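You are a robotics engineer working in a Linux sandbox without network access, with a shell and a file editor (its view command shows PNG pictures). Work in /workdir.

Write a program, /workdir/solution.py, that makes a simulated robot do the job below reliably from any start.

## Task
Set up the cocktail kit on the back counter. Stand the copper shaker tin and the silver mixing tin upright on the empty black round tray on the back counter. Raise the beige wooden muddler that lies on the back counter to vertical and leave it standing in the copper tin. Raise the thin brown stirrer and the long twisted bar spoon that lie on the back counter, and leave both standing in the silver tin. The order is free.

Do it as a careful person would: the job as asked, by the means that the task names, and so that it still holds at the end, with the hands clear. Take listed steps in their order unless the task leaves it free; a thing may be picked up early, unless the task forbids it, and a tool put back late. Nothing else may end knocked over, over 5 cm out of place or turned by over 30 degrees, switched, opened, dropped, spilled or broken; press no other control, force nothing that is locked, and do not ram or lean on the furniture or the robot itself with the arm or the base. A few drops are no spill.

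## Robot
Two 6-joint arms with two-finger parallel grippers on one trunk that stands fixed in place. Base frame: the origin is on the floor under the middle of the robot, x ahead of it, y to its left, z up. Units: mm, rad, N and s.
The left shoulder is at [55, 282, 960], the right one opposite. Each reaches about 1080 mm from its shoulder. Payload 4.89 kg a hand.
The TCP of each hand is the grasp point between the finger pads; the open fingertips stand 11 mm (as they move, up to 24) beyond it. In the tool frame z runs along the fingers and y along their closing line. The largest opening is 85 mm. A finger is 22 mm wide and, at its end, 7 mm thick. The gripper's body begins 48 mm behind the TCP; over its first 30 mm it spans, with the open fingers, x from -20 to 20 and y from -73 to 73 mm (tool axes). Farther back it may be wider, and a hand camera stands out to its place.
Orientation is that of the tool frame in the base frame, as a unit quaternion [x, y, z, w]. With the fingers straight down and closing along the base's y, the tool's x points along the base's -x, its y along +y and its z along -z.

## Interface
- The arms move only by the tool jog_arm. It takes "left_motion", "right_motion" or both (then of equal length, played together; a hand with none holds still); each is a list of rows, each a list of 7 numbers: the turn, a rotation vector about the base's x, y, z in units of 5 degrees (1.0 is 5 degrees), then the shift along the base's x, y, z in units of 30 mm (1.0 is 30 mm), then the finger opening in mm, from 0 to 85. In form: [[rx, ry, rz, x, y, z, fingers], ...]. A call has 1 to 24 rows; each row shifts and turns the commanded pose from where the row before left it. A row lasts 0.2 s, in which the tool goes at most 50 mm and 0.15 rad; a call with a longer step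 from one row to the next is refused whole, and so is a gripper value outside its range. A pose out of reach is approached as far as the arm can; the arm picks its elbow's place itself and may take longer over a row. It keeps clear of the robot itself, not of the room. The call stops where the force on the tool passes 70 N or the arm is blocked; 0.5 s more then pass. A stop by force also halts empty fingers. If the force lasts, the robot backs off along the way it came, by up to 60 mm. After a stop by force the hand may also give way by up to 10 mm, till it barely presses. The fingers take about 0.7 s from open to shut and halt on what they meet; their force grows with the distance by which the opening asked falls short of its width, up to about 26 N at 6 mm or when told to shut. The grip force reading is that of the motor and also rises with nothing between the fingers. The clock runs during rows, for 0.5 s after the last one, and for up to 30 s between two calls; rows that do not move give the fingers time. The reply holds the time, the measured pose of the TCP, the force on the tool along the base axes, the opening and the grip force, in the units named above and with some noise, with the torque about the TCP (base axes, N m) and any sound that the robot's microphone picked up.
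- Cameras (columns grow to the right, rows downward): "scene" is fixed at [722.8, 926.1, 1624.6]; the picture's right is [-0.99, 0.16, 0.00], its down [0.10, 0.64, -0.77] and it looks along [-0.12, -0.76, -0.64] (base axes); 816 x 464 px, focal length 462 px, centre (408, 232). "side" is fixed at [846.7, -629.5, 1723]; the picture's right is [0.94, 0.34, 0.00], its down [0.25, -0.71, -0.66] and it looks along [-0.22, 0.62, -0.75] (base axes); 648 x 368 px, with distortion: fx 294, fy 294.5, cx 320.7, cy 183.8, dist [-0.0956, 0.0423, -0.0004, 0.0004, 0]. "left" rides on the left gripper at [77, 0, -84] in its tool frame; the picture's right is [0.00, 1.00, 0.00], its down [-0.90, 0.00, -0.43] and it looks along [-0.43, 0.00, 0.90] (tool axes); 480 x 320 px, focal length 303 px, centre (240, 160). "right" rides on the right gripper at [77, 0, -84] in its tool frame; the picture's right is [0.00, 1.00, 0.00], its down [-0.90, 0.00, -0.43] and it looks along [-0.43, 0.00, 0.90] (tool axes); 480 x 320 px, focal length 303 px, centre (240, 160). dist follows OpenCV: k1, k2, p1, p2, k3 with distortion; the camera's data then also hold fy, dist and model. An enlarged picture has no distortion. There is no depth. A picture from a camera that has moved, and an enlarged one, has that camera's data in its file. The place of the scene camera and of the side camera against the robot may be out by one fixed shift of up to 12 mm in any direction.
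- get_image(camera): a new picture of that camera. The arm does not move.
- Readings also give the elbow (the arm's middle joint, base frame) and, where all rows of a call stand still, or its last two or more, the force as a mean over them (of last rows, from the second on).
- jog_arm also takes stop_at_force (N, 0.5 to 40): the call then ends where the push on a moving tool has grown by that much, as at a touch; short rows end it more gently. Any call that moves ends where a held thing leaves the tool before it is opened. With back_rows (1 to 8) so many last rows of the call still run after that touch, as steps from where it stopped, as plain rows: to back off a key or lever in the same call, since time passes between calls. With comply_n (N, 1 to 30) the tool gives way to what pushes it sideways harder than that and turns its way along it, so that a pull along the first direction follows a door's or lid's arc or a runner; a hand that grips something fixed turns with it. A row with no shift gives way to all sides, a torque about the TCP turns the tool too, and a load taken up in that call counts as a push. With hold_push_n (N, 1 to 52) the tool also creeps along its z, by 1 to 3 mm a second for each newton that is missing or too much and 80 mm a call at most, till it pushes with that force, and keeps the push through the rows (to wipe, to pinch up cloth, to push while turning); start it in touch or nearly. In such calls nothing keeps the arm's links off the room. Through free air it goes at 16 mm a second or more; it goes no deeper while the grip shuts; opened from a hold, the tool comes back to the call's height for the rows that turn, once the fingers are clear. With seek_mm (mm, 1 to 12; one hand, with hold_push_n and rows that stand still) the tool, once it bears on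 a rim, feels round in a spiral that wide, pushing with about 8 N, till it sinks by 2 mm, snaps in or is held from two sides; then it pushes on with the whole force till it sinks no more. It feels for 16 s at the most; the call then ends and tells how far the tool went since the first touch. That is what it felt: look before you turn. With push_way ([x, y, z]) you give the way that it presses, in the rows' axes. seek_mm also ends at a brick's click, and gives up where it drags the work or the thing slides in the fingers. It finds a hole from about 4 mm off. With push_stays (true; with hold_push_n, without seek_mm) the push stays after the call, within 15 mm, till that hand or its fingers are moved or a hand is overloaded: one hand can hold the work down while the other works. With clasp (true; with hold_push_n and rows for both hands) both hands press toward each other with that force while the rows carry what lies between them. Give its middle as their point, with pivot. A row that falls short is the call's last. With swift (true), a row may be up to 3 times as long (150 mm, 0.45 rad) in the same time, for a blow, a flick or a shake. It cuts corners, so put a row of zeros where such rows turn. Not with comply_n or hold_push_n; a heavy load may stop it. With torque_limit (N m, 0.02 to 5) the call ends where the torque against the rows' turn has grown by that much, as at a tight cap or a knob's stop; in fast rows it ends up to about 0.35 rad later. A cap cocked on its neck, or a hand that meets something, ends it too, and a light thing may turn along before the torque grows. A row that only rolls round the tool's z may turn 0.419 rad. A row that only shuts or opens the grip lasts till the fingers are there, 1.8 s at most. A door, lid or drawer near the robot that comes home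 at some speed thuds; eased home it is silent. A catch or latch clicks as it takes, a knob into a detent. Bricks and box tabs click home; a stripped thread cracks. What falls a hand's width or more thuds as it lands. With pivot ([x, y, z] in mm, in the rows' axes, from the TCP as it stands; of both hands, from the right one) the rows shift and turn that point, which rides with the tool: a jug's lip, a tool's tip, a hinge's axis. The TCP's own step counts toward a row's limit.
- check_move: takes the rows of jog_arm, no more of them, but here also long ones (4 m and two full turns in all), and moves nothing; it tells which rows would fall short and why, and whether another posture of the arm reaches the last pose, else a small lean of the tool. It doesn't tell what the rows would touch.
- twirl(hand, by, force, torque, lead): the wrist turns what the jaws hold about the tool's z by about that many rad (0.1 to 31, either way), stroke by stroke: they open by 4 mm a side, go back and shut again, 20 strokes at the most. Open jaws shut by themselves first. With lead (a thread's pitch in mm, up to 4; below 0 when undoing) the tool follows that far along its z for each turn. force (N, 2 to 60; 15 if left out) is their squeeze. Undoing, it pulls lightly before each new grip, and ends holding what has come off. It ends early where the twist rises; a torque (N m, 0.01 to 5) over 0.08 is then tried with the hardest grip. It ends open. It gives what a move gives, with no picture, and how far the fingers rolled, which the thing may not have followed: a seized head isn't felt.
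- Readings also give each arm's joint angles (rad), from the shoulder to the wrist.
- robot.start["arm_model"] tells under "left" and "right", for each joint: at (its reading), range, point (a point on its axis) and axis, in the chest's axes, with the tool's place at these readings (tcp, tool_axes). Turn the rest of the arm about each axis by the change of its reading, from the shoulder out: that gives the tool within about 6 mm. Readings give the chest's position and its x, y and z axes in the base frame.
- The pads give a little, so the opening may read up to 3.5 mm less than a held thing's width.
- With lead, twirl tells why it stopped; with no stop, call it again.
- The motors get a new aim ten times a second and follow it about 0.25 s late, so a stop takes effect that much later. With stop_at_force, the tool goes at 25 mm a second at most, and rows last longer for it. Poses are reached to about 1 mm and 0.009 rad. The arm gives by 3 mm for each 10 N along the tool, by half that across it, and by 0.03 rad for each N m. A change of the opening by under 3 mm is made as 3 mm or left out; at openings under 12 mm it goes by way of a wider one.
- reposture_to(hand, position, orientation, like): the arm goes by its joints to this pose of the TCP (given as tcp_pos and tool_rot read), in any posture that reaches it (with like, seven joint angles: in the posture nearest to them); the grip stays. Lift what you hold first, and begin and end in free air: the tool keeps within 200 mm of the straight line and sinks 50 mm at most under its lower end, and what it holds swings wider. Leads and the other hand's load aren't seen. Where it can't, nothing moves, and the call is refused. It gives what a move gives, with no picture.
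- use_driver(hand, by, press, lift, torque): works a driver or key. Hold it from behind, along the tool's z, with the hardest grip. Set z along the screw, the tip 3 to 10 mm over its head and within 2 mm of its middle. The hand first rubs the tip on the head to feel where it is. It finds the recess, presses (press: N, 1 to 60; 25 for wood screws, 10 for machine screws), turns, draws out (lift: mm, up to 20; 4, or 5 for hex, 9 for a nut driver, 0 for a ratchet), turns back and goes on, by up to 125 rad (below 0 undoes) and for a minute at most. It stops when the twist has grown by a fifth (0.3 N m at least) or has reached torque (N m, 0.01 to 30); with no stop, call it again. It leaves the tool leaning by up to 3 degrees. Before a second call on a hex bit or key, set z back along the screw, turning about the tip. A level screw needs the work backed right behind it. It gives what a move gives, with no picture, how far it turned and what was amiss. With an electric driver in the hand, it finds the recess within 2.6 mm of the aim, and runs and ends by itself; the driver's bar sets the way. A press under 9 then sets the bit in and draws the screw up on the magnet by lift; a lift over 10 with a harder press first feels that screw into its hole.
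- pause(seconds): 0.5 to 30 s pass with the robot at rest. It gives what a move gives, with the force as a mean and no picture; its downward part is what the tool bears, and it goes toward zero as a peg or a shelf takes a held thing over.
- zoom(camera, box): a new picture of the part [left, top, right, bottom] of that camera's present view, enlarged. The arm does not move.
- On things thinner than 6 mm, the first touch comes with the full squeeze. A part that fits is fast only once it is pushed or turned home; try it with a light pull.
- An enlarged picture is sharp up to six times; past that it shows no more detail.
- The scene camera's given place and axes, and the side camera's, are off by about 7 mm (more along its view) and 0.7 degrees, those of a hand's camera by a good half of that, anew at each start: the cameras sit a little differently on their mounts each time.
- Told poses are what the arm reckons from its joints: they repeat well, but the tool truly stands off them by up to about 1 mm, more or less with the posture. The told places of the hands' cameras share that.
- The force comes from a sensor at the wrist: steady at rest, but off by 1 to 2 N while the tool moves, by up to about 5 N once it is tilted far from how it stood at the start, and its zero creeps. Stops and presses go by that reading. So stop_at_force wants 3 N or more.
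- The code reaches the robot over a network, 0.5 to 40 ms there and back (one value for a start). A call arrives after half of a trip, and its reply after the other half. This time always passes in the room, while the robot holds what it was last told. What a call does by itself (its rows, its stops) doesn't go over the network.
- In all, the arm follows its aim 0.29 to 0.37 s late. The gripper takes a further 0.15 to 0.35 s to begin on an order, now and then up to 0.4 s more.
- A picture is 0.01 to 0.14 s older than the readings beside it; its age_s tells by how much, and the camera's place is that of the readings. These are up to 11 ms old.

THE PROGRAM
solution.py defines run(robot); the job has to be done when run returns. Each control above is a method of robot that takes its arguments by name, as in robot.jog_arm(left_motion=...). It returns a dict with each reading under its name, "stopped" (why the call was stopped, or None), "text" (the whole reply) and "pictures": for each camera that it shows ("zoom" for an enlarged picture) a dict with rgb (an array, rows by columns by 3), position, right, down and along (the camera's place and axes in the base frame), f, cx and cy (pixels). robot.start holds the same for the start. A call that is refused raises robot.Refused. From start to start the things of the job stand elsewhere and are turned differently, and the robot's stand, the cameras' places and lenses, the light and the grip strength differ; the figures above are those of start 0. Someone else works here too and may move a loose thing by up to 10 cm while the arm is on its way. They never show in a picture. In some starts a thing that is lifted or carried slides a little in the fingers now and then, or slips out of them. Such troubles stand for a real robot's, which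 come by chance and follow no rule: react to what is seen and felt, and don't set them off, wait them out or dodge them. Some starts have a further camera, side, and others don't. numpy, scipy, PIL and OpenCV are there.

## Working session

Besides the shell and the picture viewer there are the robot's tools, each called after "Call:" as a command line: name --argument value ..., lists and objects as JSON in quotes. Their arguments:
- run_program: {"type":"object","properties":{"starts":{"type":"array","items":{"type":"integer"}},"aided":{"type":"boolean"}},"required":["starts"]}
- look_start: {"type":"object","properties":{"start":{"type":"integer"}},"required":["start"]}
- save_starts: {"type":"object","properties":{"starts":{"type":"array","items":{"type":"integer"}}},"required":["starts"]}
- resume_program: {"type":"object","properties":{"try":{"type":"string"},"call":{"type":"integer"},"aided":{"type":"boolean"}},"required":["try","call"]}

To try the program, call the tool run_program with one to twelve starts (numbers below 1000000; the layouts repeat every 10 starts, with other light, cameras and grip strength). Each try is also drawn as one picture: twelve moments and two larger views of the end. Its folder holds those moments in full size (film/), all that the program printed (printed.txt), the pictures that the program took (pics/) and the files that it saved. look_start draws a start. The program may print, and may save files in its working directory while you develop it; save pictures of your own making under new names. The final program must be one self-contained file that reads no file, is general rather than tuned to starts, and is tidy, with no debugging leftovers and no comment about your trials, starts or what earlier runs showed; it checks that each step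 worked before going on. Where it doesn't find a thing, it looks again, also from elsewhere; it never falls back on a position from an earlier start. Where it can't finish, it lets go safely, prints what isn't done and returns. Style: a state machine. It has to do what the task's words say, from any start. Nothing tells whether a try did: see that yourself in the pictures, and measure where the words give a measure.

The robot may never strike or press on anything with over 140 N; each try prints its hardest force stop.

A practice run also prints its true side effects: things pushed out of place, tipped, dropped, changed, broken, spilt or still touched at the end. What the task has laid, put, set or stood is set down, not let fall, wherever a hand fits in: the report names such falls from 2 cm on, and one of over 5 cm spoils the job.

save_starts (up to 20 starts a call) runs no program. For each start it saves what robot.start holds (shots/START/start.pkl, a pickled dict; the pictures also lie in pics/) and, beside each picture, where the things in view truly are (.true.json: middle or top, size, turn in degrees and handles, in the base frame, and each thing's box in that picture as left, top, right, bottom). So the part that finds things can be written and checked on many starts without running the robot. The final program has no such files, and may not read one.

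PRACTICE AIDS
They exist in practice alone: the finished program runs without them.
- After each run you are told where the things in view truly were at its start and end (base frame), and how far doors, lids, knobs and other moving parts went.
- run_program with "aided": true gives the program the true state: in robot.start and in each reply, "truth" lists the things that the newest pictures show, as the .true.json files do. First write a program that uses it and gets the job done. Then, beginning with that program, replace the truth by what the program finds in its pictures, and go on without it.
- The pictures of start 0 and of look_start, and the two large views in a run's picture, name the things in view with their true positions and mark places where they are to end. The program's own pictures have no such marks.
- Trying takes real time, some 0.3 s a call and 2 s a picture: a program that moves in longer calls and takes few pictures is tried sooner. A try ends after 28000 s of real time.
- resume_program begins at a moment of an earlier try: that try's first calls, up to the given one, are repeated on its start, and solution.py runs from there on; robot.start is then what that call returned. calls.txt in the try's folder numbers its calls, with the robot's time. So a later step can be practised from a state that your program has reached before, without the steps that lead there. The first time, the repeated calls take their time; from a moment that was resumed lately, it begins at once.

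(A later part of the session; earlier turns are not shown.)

View /workdir/v/scene0.png

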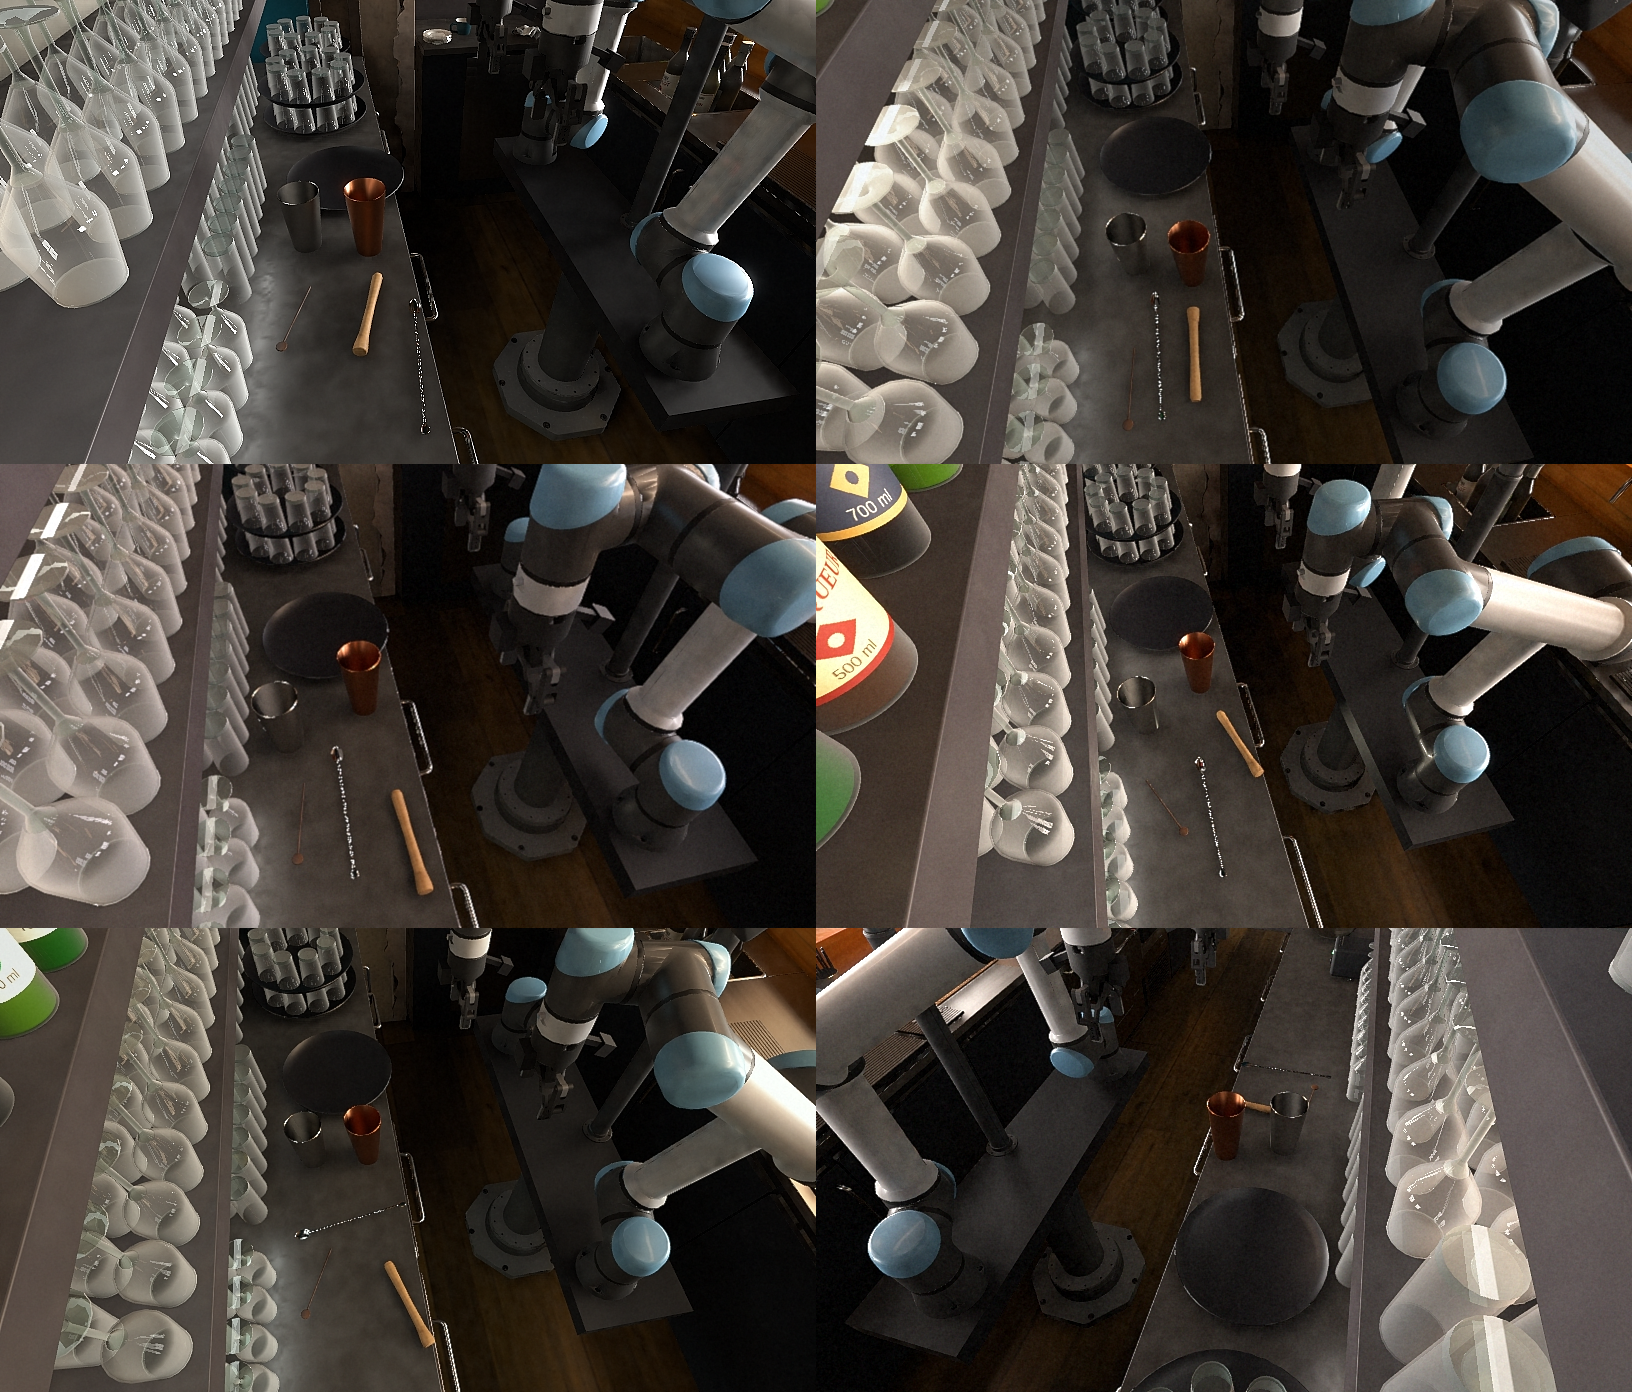

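View /workdir/v/scene1.png

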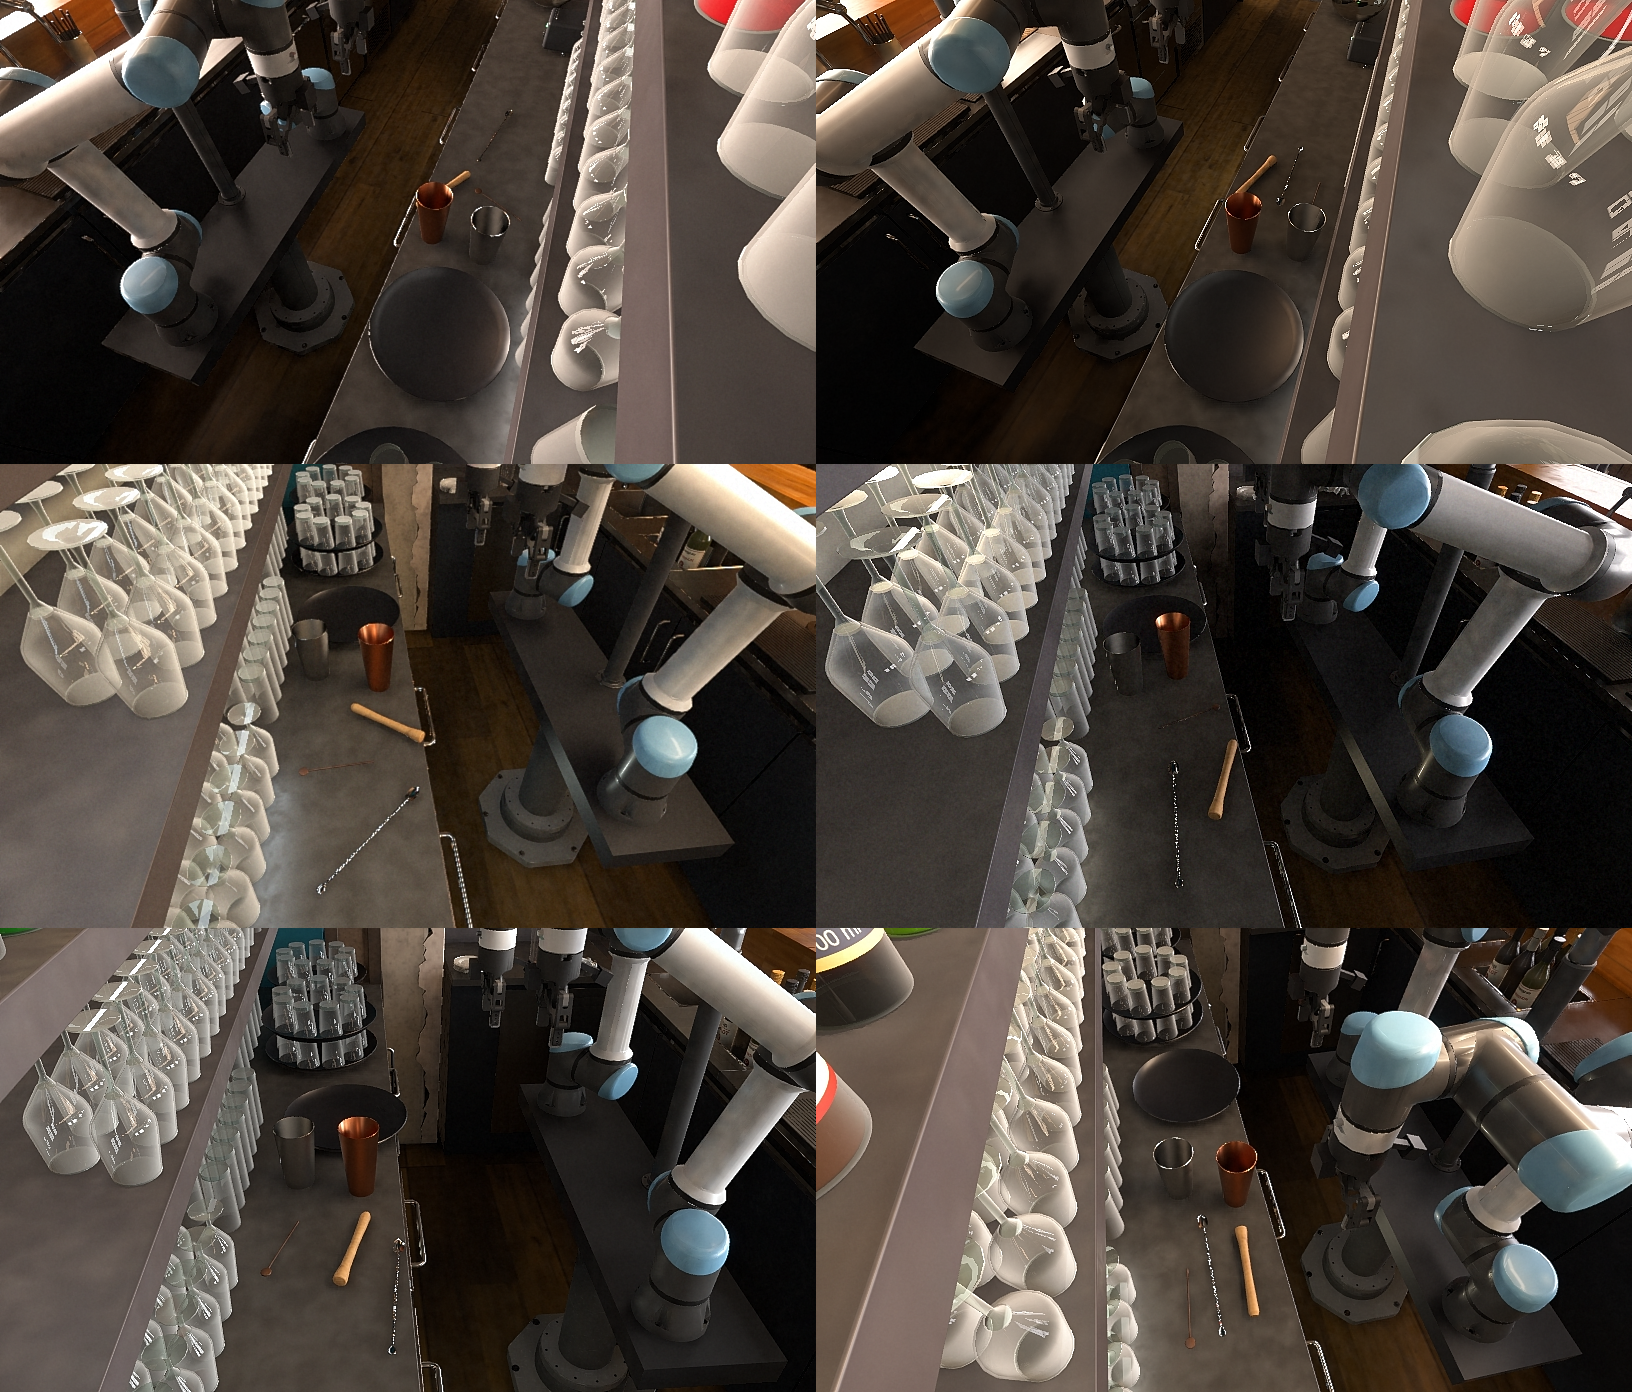

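```bash
cd /workdir; cat > dev.py <<'E'
import pickle,json,glob,numpy as np,cv2
def load(s): return pickle.load(open(f'/workdir/shots/{s}/start.pkl','rb'))
def truth(s):
    T={}
    for f in glob.glob(f'/workdir/shots/{s}/pics/*.true.json'):
        for t in json.load(open(f))['things']: T[t['name']]=t
    return T
def proj(c,P):
    d=np.asarray(P,float)-np.asarray(c['position'])
    z=d@np.asarray(c['along']); x=d@np.asarray(c['right'])/z; y=d@np.asarray(c['down'])/z
    if 'dist' in c:
        k1,k2,p1,p2,k3=c['dist']; r=x*x+y*y; s=1+k1*r+k2*r*r+k3*r**3
        x,y=x*s+2*p1*x*y+p2*(r+2*x*x), y*s+p1*(r+2*y*y)+2*p2*x*y
    return np.stack([c['cx']+c['f']*x,c['cy']+c.get('fy',c['f'])*y],-1)
def ray(c,u,v):
    return np.asarray(c['along'])+np.asarray(c['right'])*(u-c['cx'])/c['f']+np.asarray(c['down'])*(v-c['cy'])/c['f']
def onz(c,u,v,z):
    r=ray(c,u,v); p=np.asarray(c['position']); return p+r*(z-p[2])/r[2]
def ortho(c,z,x0,x1,y0,y1,res=1.0):
    X,Y=np.meshgrid(np.arange(x0,x1,res),np.arange(y0,y1,res),indexing='ij')
    uv=proj(c,np.stack([X,Y,np.full_like(X,z)],-1)).astype(np.float32)-0.5
    return cv2.remap(c['rgb'],uv[...,0],uv[...,1],cv2.INTER_LINEAR)
def gam(im,g=0.6): return (255*(im/255.)**g).astype(np.uint8)
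def save(n,im): cv2.imwrite(f'/workdir/v/{n}.png',im[...,::-1])
def loadpic(p):
    c=json.load(open(p[:-4]+'.json')); c['rgb']=cv2.imread(p)[...,::-1].copy(); return c
E
python3 -c "
from dev import *
rows=[]
for s in range(10):
    d=load(s); im=gam(ortho(d['pictures']['scene'],900,400,1100,-900,800,2.0))
    for x in range(400,1100,100): 
        cv2.line(im,(0,(x-400)//2),(30,(x-400)//2),(255,255,0)); cv2.line(im,(820,(x-400)//2),(850,(x-400)//2),(255,255,0));cv2.putText(im,str(x),(32,(x-400)//2+4),0,0.4,(255,255,0))
    for y in range(-800,800,200): cv2.putText(im,'|'+str(y),((y+900)//2,12),0,0.4,(255,255,0))
    cv2.putText(im,str(s),(5,340),0,0.8,(255,0,0),2)
    rows.append(im)
save('o',np.vstack([np.hstack(rows[i:i+2]) for i in range(0,10,2)]))
"
```

```text
(no output)
```

View /workdir/v/o.png

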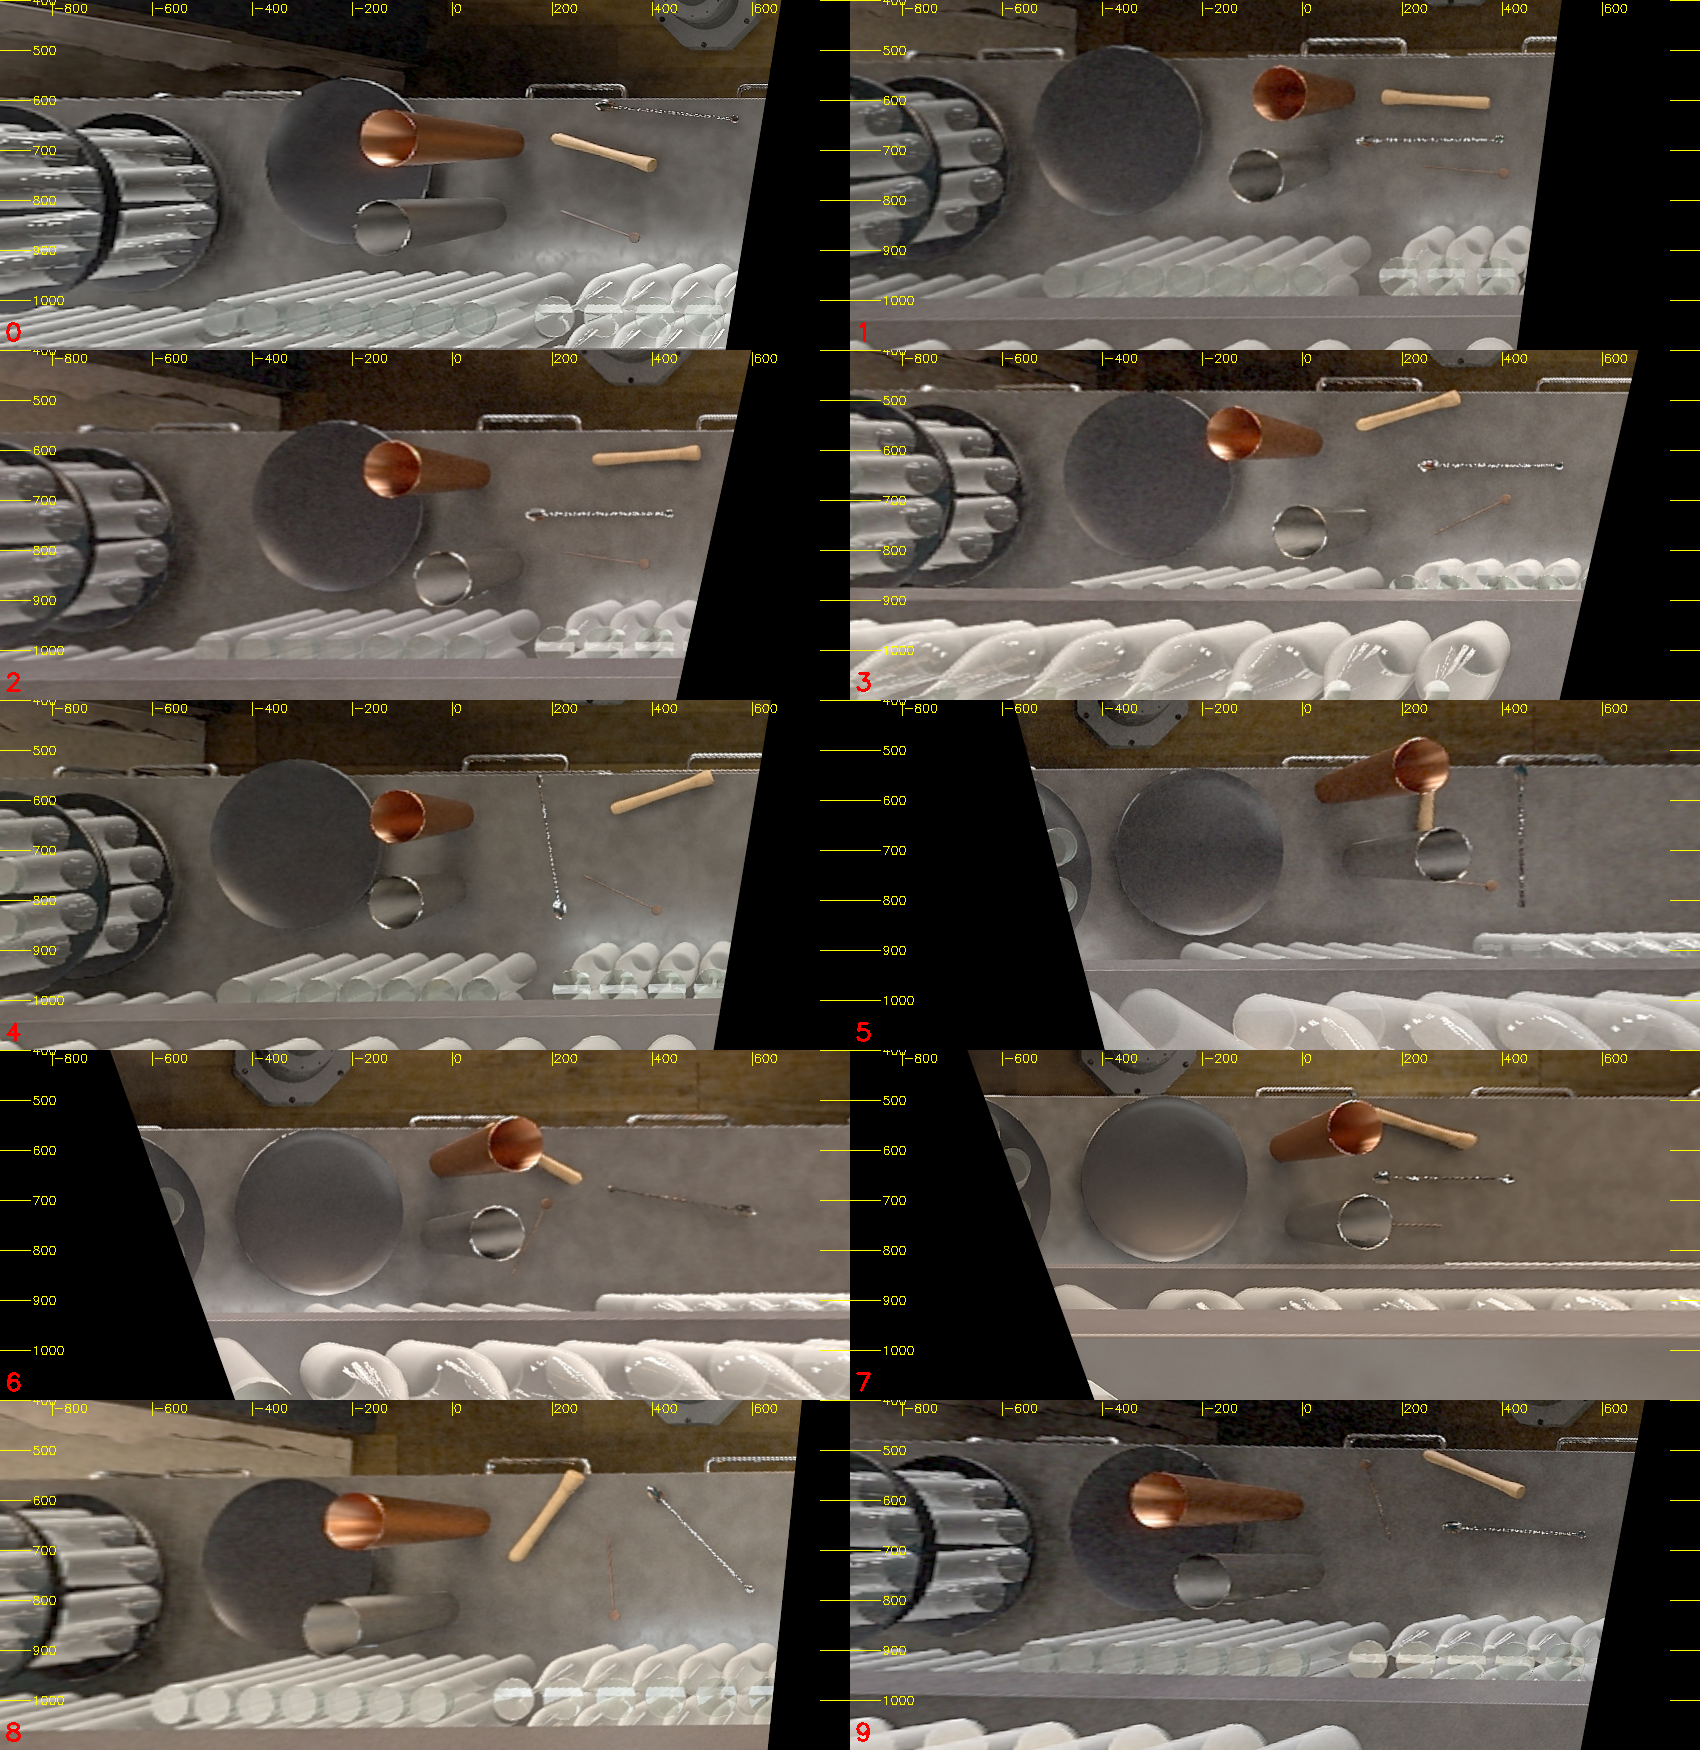

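```bash
cd /workdir
cat > lib0.py <<'E'
import numpy as np, json, pickle
from scipy.spatial.transform import Rotation as Rot
def frame(z,x):
    z=np.array(z,float); z/=np.linalg.norm(z); x=np.array(x,float); x-=z*(x@z); x/=np.linalg.norm(x)
    return np.stack([x,np.cross(z,x),z],1)
class B:
    def __init__(s,robot): s.r=robot; s.last=robot.start; s.gap={'left':85,'right':85}
    def pose(s,h): return np.array(s.last[h+'_tcp_pos']),Rot.from_quat(s.last[h+'_tool_rot']).as_matrix()
    def move(s,h,p=None,R=None,gap=None,step=35,rstep=0.12,**kw):
        p0,R0=s.pose(h)
        p=p0 if p is None else np.array(p,float); R=R0 if R is None else R
        if gap is not None: s.gap[h]=gap
        rv=Rot.from_matrix(R@R0.T).as_rotvec()
        n=int(max(1,np.ceil(np.linalg.norm(p-p0)/step),np.ceil(np.linalg.norm(rv)/rstep)))
        rows=[[*map(float,np.degrees(rv)/5/n),*map(float,(p-p0)/30/n),s.gap[h]]]*n
        for i in range(0,n,24):
            s.last=s.r.jog_arm(**{h+'_motion':rows[i:i+24]},**kw)
            if s.last['stopped']: print('STOPPED',s.last['stopped']); break
        print(h,'aim',p.round(1),'at',s.last[h+'_tcp_pos'],'q',s.last[h+'_joint angles'],'F',s.last[h+'_force'],'gap',s.last[h+'_finger_gap'],s.last[h+'_grip_force'],'t',s.last['clock'])
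        return s.last
E
cat lib0.py > solution.py; cat >> solution.py <<'E'
def run(robot):
    b=B(robot)
    print(robot.start.get('truth'))
    r=b.move('left',[520,300,1250])
    print(r['text']); print({k:(v if k!='pictures' else list(v)) for k,v in r.items() if k!='text'})
    r=robot.get_image(camera='left'); print(r['text']); print(list(r))
    r=robot.zoom(camera='left',box=[160,100,320,260]); print(r['text']); print({k:(v if k!='rgb' else v.shape) for k,v in r['pictures']['zoom'].items()})
    # look straight down
    t=np.radians(25.5)
    Rd=frame([-np.sin(t),0,-np.cos(t)],[-1,0,0])
    b.move('left',[600,300,1150])
    robot.get_image(camera='left')
    robot.zoom(camera='left',box=[0,0,480,320])
    robot.zoom(camera='left',box=[120,80,360,240])
    b.move('left',[560,60,1220],frame([np.sin(0.2),0,-np.cos(0.2)],[-1,0,0]))
    robot.get_image(camera='left')
    robot.zoom(camera='left',box=[120,80,360,240])
    b.move('left',[420,300,1260],frame([0,0,-1],[-1,0,0]))
    b.move('right',[600,-220,1200])
    robot.get_image(camera='right')
    b.move('right',[380,-220,1200])
    # side look at tins, camera under
    b.move('left',[480,100,1060],frame([np.cos(0.45),0,-np.sin(0.45)],[0,0,-1]))
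    robot.get_image(camera='left')
    robot.zoom(camera='left',box=[120,100,360,320])
    robot.get_image(camera='scene'); robot.get_image(camera='side')
    # look at the other hand
    b.move('left',[380,150,1200],frame([0.5,-1,-0.4],[0,0,-1]))
    b.move('left',[380,120,1200],frame([0.1,-1,-0.3],[0,0,-1]))
    robot.get_image(camera='left')
    robot.zoom(camera='left',box=[80,40,400,280])
E
```

```text
(no output)
```

Call:
run_program --starts '[0]' --aided true

```text
start 0: the program ran to its end; ended at 19 s after 23 calls; force stops 0; side effects: none; picture: runs/002_start0/film.png
truly, at the start (base frame, mm): copper shaker tin middle [686.0, 96.0, 985.0], turned -62.0 degrees; medium round tray middle [724.0, -199.0, 913.0], turned 91.0 degrees; mixing tin middle [831.0, 54.0, 975.0], turned -70.0 degrees; muddler middle [704.0, 299.0, 914.0], turned 74.0 degrees; drink stirrer middle [853.0, 281.0, 902.0], turned 70.0 degrees; bar spoon middle [624.0, 421.0, 904.0], turned -96.0 degrees
truly, at the end (base frame, mm): copper shaker tin middle [686.0, 96.0, 985.0], turned -62.0 degrees; medium round tray middle [724.0, -199.0, 913.0], turned 91.0 degrees; mixing tin middle [831.0, 54.0, 975.0], turned -70.0 degrees; muddler middle [704.0, 299.0, 914.0], turned 74.0 degrees; drink stirrer middle [853.0, 281.0, 902.0], turned 70.0 degrees; bar spoon middle [624.0, 421.0, 904.0], turned -96.0 degrees
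01, 0.0, 1.0]], 'truth': [{'name': 'copper shaker tin', 'centre': [686.0, 96.0, 985.0], 'size': [90.0, 90.0, 170.0], 'yaw': -62.0, 'tilt': 0, 'foot_top_z': [900.0, 1070.0]}, {'name': 'medium round tray', 'centre': [724.0, -199.0, 913.0], 'size': [330.0, 322.0, 27.0], 'yaw': 91.0, 'tilt': 0, 'foot_top_z': [900.0, 927.0]}, {'name': 'mixing tin', 'centre': [831.0, 54.0, 975.0], 'size': [92.0, 92.0, 150.0], 'yaw': -70.0, 'tilt': 0, 'foot_top_z': [900.0, 1050.0]}, {'name': 'muddler', 'centre': [704.0, 299.0, 914.0], 'size': [205.0, 28.0, 28.0], 'yaw': 74.0, 'tilt': 0, 'foot_top_z': [900.0, 928.0], 'handles': [[693.0, 260.0, 912.0]]}, {'name': 'drink stirrer', 'centre': [853.0, 281.0, 902.0], 'size': [171.0, 22.0, 4.0], 'yaw': 70.0, 'tilt': 0, 'foot_top_z': [900.0, 904.0]}, {'name': 'bar spoon', 'centre': [624.0, 421.0, 904.0], 'size': [290.0, 24.0, 7.0], 'yaw': -96.0, 'tilt': 0, 'foot_top_z': [900.0, 907.0], 'handles': [[628.0, 464.0, 903.0]]}], 'pictures': []}
taken
['stopped', 'text', 'taken', 'truth', 'pictures']
2.00 times; it has an f, cx and cy of its own
{'position': array([ 443.1,  299.7, 1334.2]), 'right': array([ 1.e-04,  1.e+00, -3.e-04]), 'down': array([9.031e-01, 1.000e-04, 4.295e-01]), 'along': array([ 4.295e-01, -3.000e-04, -9.031e-01]), 'f': 606.4, 'cx': 240.0, 'cy': 120.0, 'age_s': 0.044, 'rgb': (320, 480, 3)}
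left aim [ 600.  300. 1150.] at [600.0, 300.1, 1149.7] q [-0.026, 0.106, 0.0, 1.44, 1.545, 1.571, -0.026] F [0.1, -0.3, 0.3] gap 85.3 0.0 t 3.2
left aim [ 560.   60. 1220.] at [559.7, 60.1, 1219.8] q [0.44, 0.183, 0.0, 1.23, 1.592, 1.658, 0.436] F [0.5, 0.0, 0.1] gap 85.3 0.1 t 5.6
left aim [ 420.  300. 1260.] at [420.7, 300.5, 1259.9] q [-0.047, -0.276, 0.0, 1.501, 1.232, 1.562, -0.054] F [0.7, -1.0, -0.1] gap 85.3 0.0 t 8.1
right aim [ 600. -220. 1200.] at [600.0, -219.6, 1200.7] q [0.12, 0.175, 0.0, 1.232, 1.405, 1.569, 0.119] F [-0.2, 0.5, -0.4] gap 85.3 0.0 t 10.3
right aim [ 380. -220. 1200.] at [380.2, -220.4, 1199.4] q [0.195, -0.316, 0.0, 1.689, 1.375, 1.571, 0.195] F [0.5, 0.2, 0.0] gap 85.3 0.1 t 12.4
left aim [ 480.  100. 1060.] at [479.3, 99.7, 1061.4] q [0.648, 0.117, 0.0, 2.323, 3.459, 2.147, 0.325] F [1.6, 0.1, 1.0] gap 85.3 0.0 t 15.1
left aim [ 380.  150. 1200.] at [380.3, 149.5, 1200.4] q [-0.333, -0.789, 0.0, 2.395, 1.963, 0.361, -1.196] F [2.1, 0.2, 0.3] gap 85.3 0.0 t 17.8
left aim [ 380.  120. 1200.] at [380.4, 120.1, 1199.6] q [-0.227, -0.511, 0.0, 2.138, 1.211, 0.316, -2.002] F [1.7, 0.8, 0.6] gap 85.3 0.1 t 19.2
```

```bash
cd /workdir; ls runs/002_start0 runs/002_start0/pics runs/002_start0/film; cut -c1-400 runs/002_start0/printed.txt | sed -n 2,24p; head -c 700 runs/002_start0/calls.txt; cat > mont.py <<'E'
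import sys,cv2,numpy as np,os
# mont.py out cols scale files...
out,cols,sc=sys.argv[1],int(sys.argv[2]),float(sys.argv[3])
ims=[]
for f in sys.argv[4:]:
    im=cv2.imread(f); im=cv2.resize(im,None,fx=sc,fy=sc,interpolation=cv2.INTER_AREA if sc<1 else cv2.INTER_CUBIC)
    cv2.putText(im,os.path.basename(f),(3,12),0,0.4,(0,255,255)); ims.append(im)
H=max(i.shape[0] for i in ims);W=max(i.shape[1] for i in ims)
M=np.zeros((H*((len(ims)+cols-1)//cols),W*cols,3),np.uint8)
for k,i in enumerate(ims): M[k//cols*H:k//cols*H+i.shape[0],k%cols*W:k%cols*W+i.shape[1]]=i
cv2.imwrite(f'/workdir/v/{out}.png',M)
E
python3 mont.py a 3 1 $(ls runs/002_start0/pics/*.png | grep -v -e scene -e side -e 000_)
```

```text
runs/002_start0:
calls.txt
film
film.png
pics
printed.txt
solution.py

runs/002_start0/film:
00_0s.png
01_0s.png
02_6s.png
03_6s.png
04_6s.png
05_12s.png
06_12s.png
07_15s.png
08_15s.png
09_15s.png
10_19s.png
11_19s.png

runs/002_start0/pics:
000_left.json
000_left.png
000_right.json
000_right.png
000_scene.json
000_scene.png
000_side.json
000_side.png
002_left.json
002_left.png
003_zoom.json
003_zoom.png
005_left.json
005_left.png
006_zoom.json
006_zoom.png
007_zoom.json
007_zoom.png
010_left.json
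010_left.png
011_zoom.json
011_zoom.png
014_right.json
014_right.png
018_left.json
018_left.png
019_zoom.json
019_zoom.png
020_scene.json
020_scene.png
021_side.json
021_side.png
024_left.json
024_left.png
025_zoom.json
025_zoom.png
left aim [ 520.  300. 1250.] at [520.0, 299.2, 1250.2] q [-0.03, -0.047, 0.0, 1.339, 1.29, 1.571, -0.03] F [-0.1, -0.7, -0.2] gap 85.3 0.1 t 1.7
clock: 1.7
left_tcp_pos: [520.0, 299.2, 1250.2]
left_tool_rot: [0.0, 1.0, 0.0, -0.001]
left_force: [-0.1, -0.7, -0.2]
left_torque: [0.09, -0.02, -0.02]
left_finger_gap: 85.3
left_grip_force: 0.1
left_joint angles: [-0.03, -0.047, 0.0, 1.339, 1.29, 1.571, -0.03]
left_elbow: [39.9, 412.1, 1385.2]
right_tcp_pos: [378.0, -86.9, 1261.2]
right_tool_rot: [0.0, 1.0, 0.0, 0.0]
right_force: [0.3, 0.2, 0.2]
right_torque: [-0.05, 0.06, -0.01]
right_finger_gap: 85.3
right_grip_force: 0.1
right_joint angles: [0.513, -0.077, 0.0, 1.339, 1.262, 1.571, 0.513]
right_elbow: [27.8, -430.1, 1384.0]
left joints allow a turn about the tool's z of: [2.967, -2.967]
chest position: [-0.1, -0.0, 960.0]
chest axes: [[1.0, -0.0001, 0.0001], [0.0001, 1.0, 0.0], [-0.0001, 0.0, 1.0]]
{'stopped': None, 'clock': 1.7, 'left_tcp_pos': [520.0, 299.2, 1250.2], 'left_tool_rot': [0.0, 1.0, 0.0, -0.001], 'left_force': [-0.1, -0.7, -0.2], 'left_torque': [0.09, -0.02, -0.02], 'left_finger_gap': 85.3, 'left_grip_force': 0.1, 'left_joint angles': [-0.03, -0.047, 0.0, 1.339, 1.29, 1.571, -0.03], 'left_elbow': [39.9, 412.1, 1385.2], 'right_tcp_pos': [378.0, -86.9, 1261.2], 'right_tool_rot': 
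taken
1 1.7 s jog_arm
2 1.7 s get_image
3 1.7 s zoom
4 3.2 s jog_arm
5 3.2 s get_image
6 3.2 s zoom
7 3.2 s zoom
8 5.6 s jog_arm
9 5.6 s get_image
10 5.6 s zoom
11 8.1 s jog_arm
12 10.3 s jog_arm
13 10.3 s get_image
14 12.4 s jog_arm
15 15.1 s jog_arm
16 15.1 s get_image
17 15.1 s zoom
18 15.1 s get_image
19 15.1 s get_image
20 17.8 s jog_arm
21 19.2 s jog_arm
22 19.2 s get_image
23 19.2 s zoom
```

View /workdir/v/a.png

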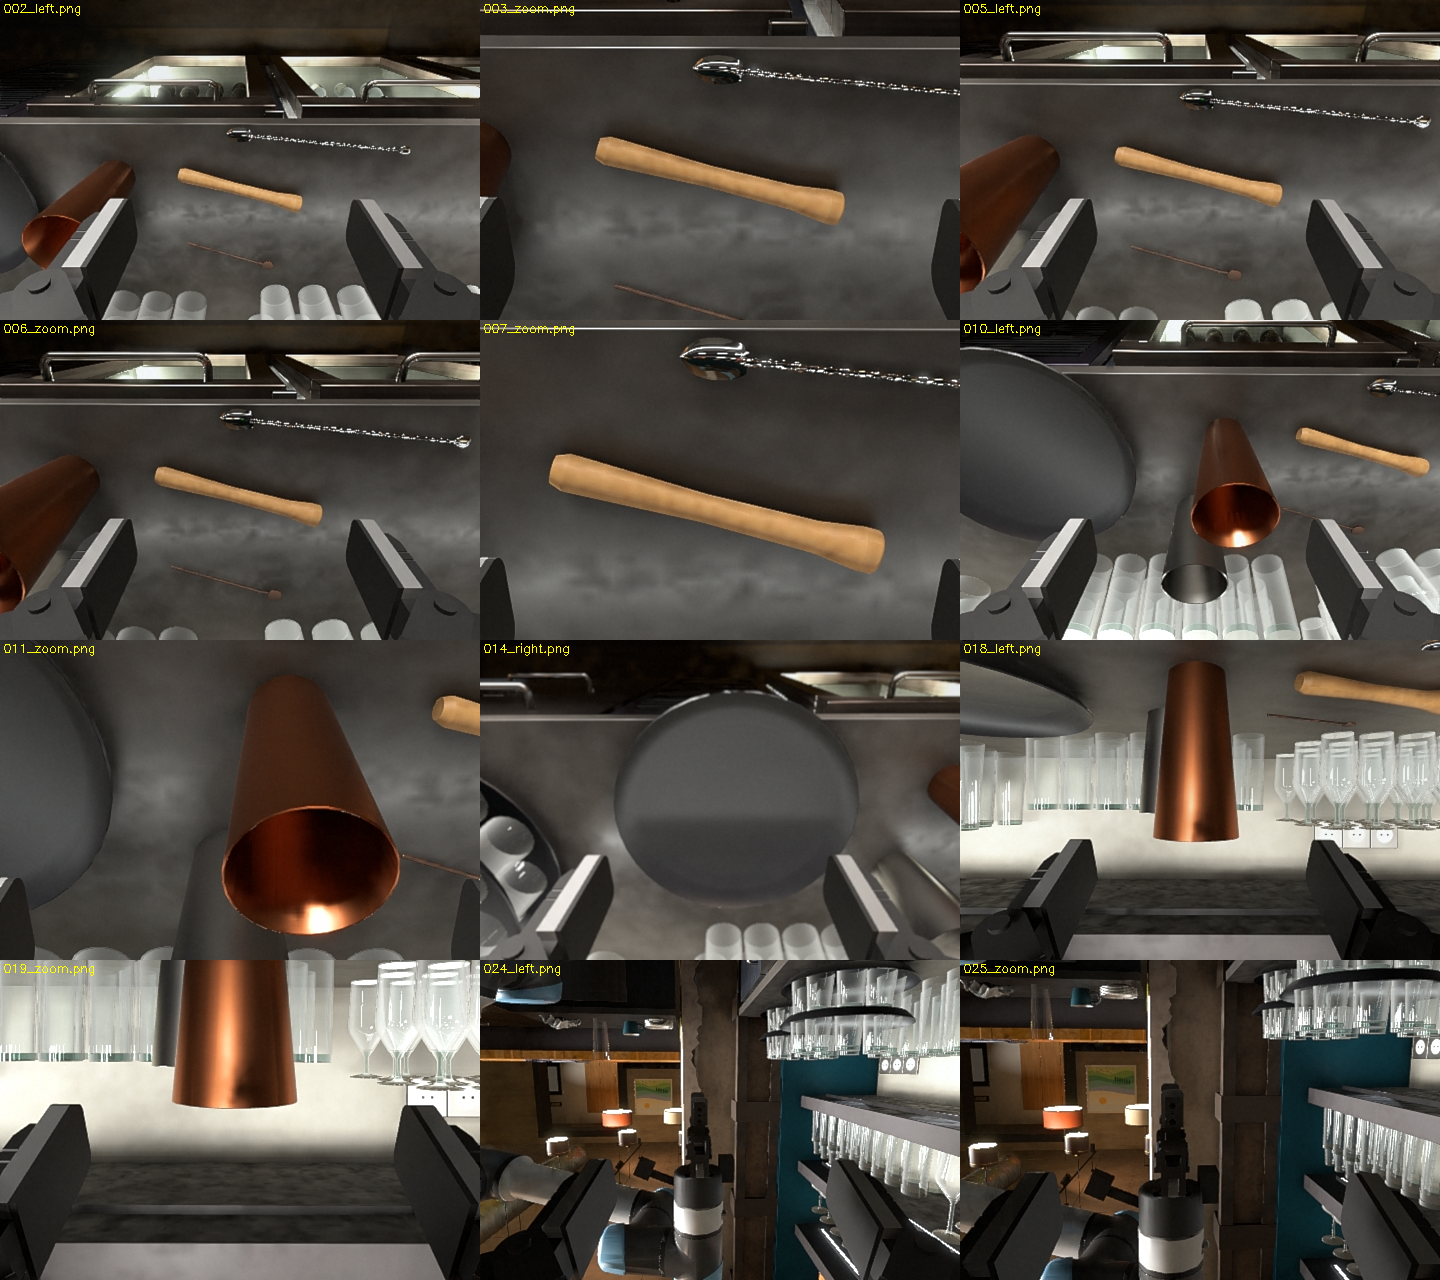

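```bash
cd /workdir; cat >> dev.py <<'E'
def plane(c,o,a,b,ar,br,res=1.0,grid=20,g=0.5):
    """image over the plane o+s*a+t*b ; columns s, rows t"""
    S,T=np.meshgrid(np.arange(*ar,res),np.arange(*br,res))
    P=np.asarray(o,float)+S[...,None]*np.asarray(a,float)+T[...,None]*np.asarray(b,float)
    uv=proj(c,P).astype(np.float32)-0.5
    im=gam(cv2.remap(c['rgb'],uv[...,0],uv[...,1],cv2.INTER_CUBIC),g)
    if grid:
        for s in range(int(np.ceil(ar[0]/grid))*grid,int(ar[1]),grid):
            u=int((s-ar[0])/res); im[::4,u]=(255,255,0); cv2.putText(im,str(s),(u-8,10),0,0.33,(0,255,255))
        for t in range(int(np.ceil(br[0]/grid))*grid,int(br[1]),grid):
            v=int((t-br[0])/res); im[v,::4]=(255,255,0); cv2.putText(im,str(t),(0,v-2),0,0.33,(0,255,255))
    return im
E
python3 -c "
from dev import *
c=loadpic('runs/002_start0/pics/025_zoom.png')
a=plane(c,[380.2,-220.4,1199.4],[-1,0,0],[0,0,-1],(-80,180),(-280,40),0.5)
c=loadpic('runs/002_start0/pics/018_left.png')
b=plane(c,[686,96,900],[0,1,0],[0,0,-1],(-80,80),(-280,40),0.5,g=0.7)
c=loadpic('runs/002_start0/pics/020_scene.png')
th=0.45
d=plane(c,[479.3,99.7,1061.4],[-np.cos(th),0,np.sin(th)],[-np.sin(th),0,-np.cos(th)],(-40,300),(-160,160),0.5)
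save('a',np.hstack([a,b,d]))
"
```

```text
(no output)
```

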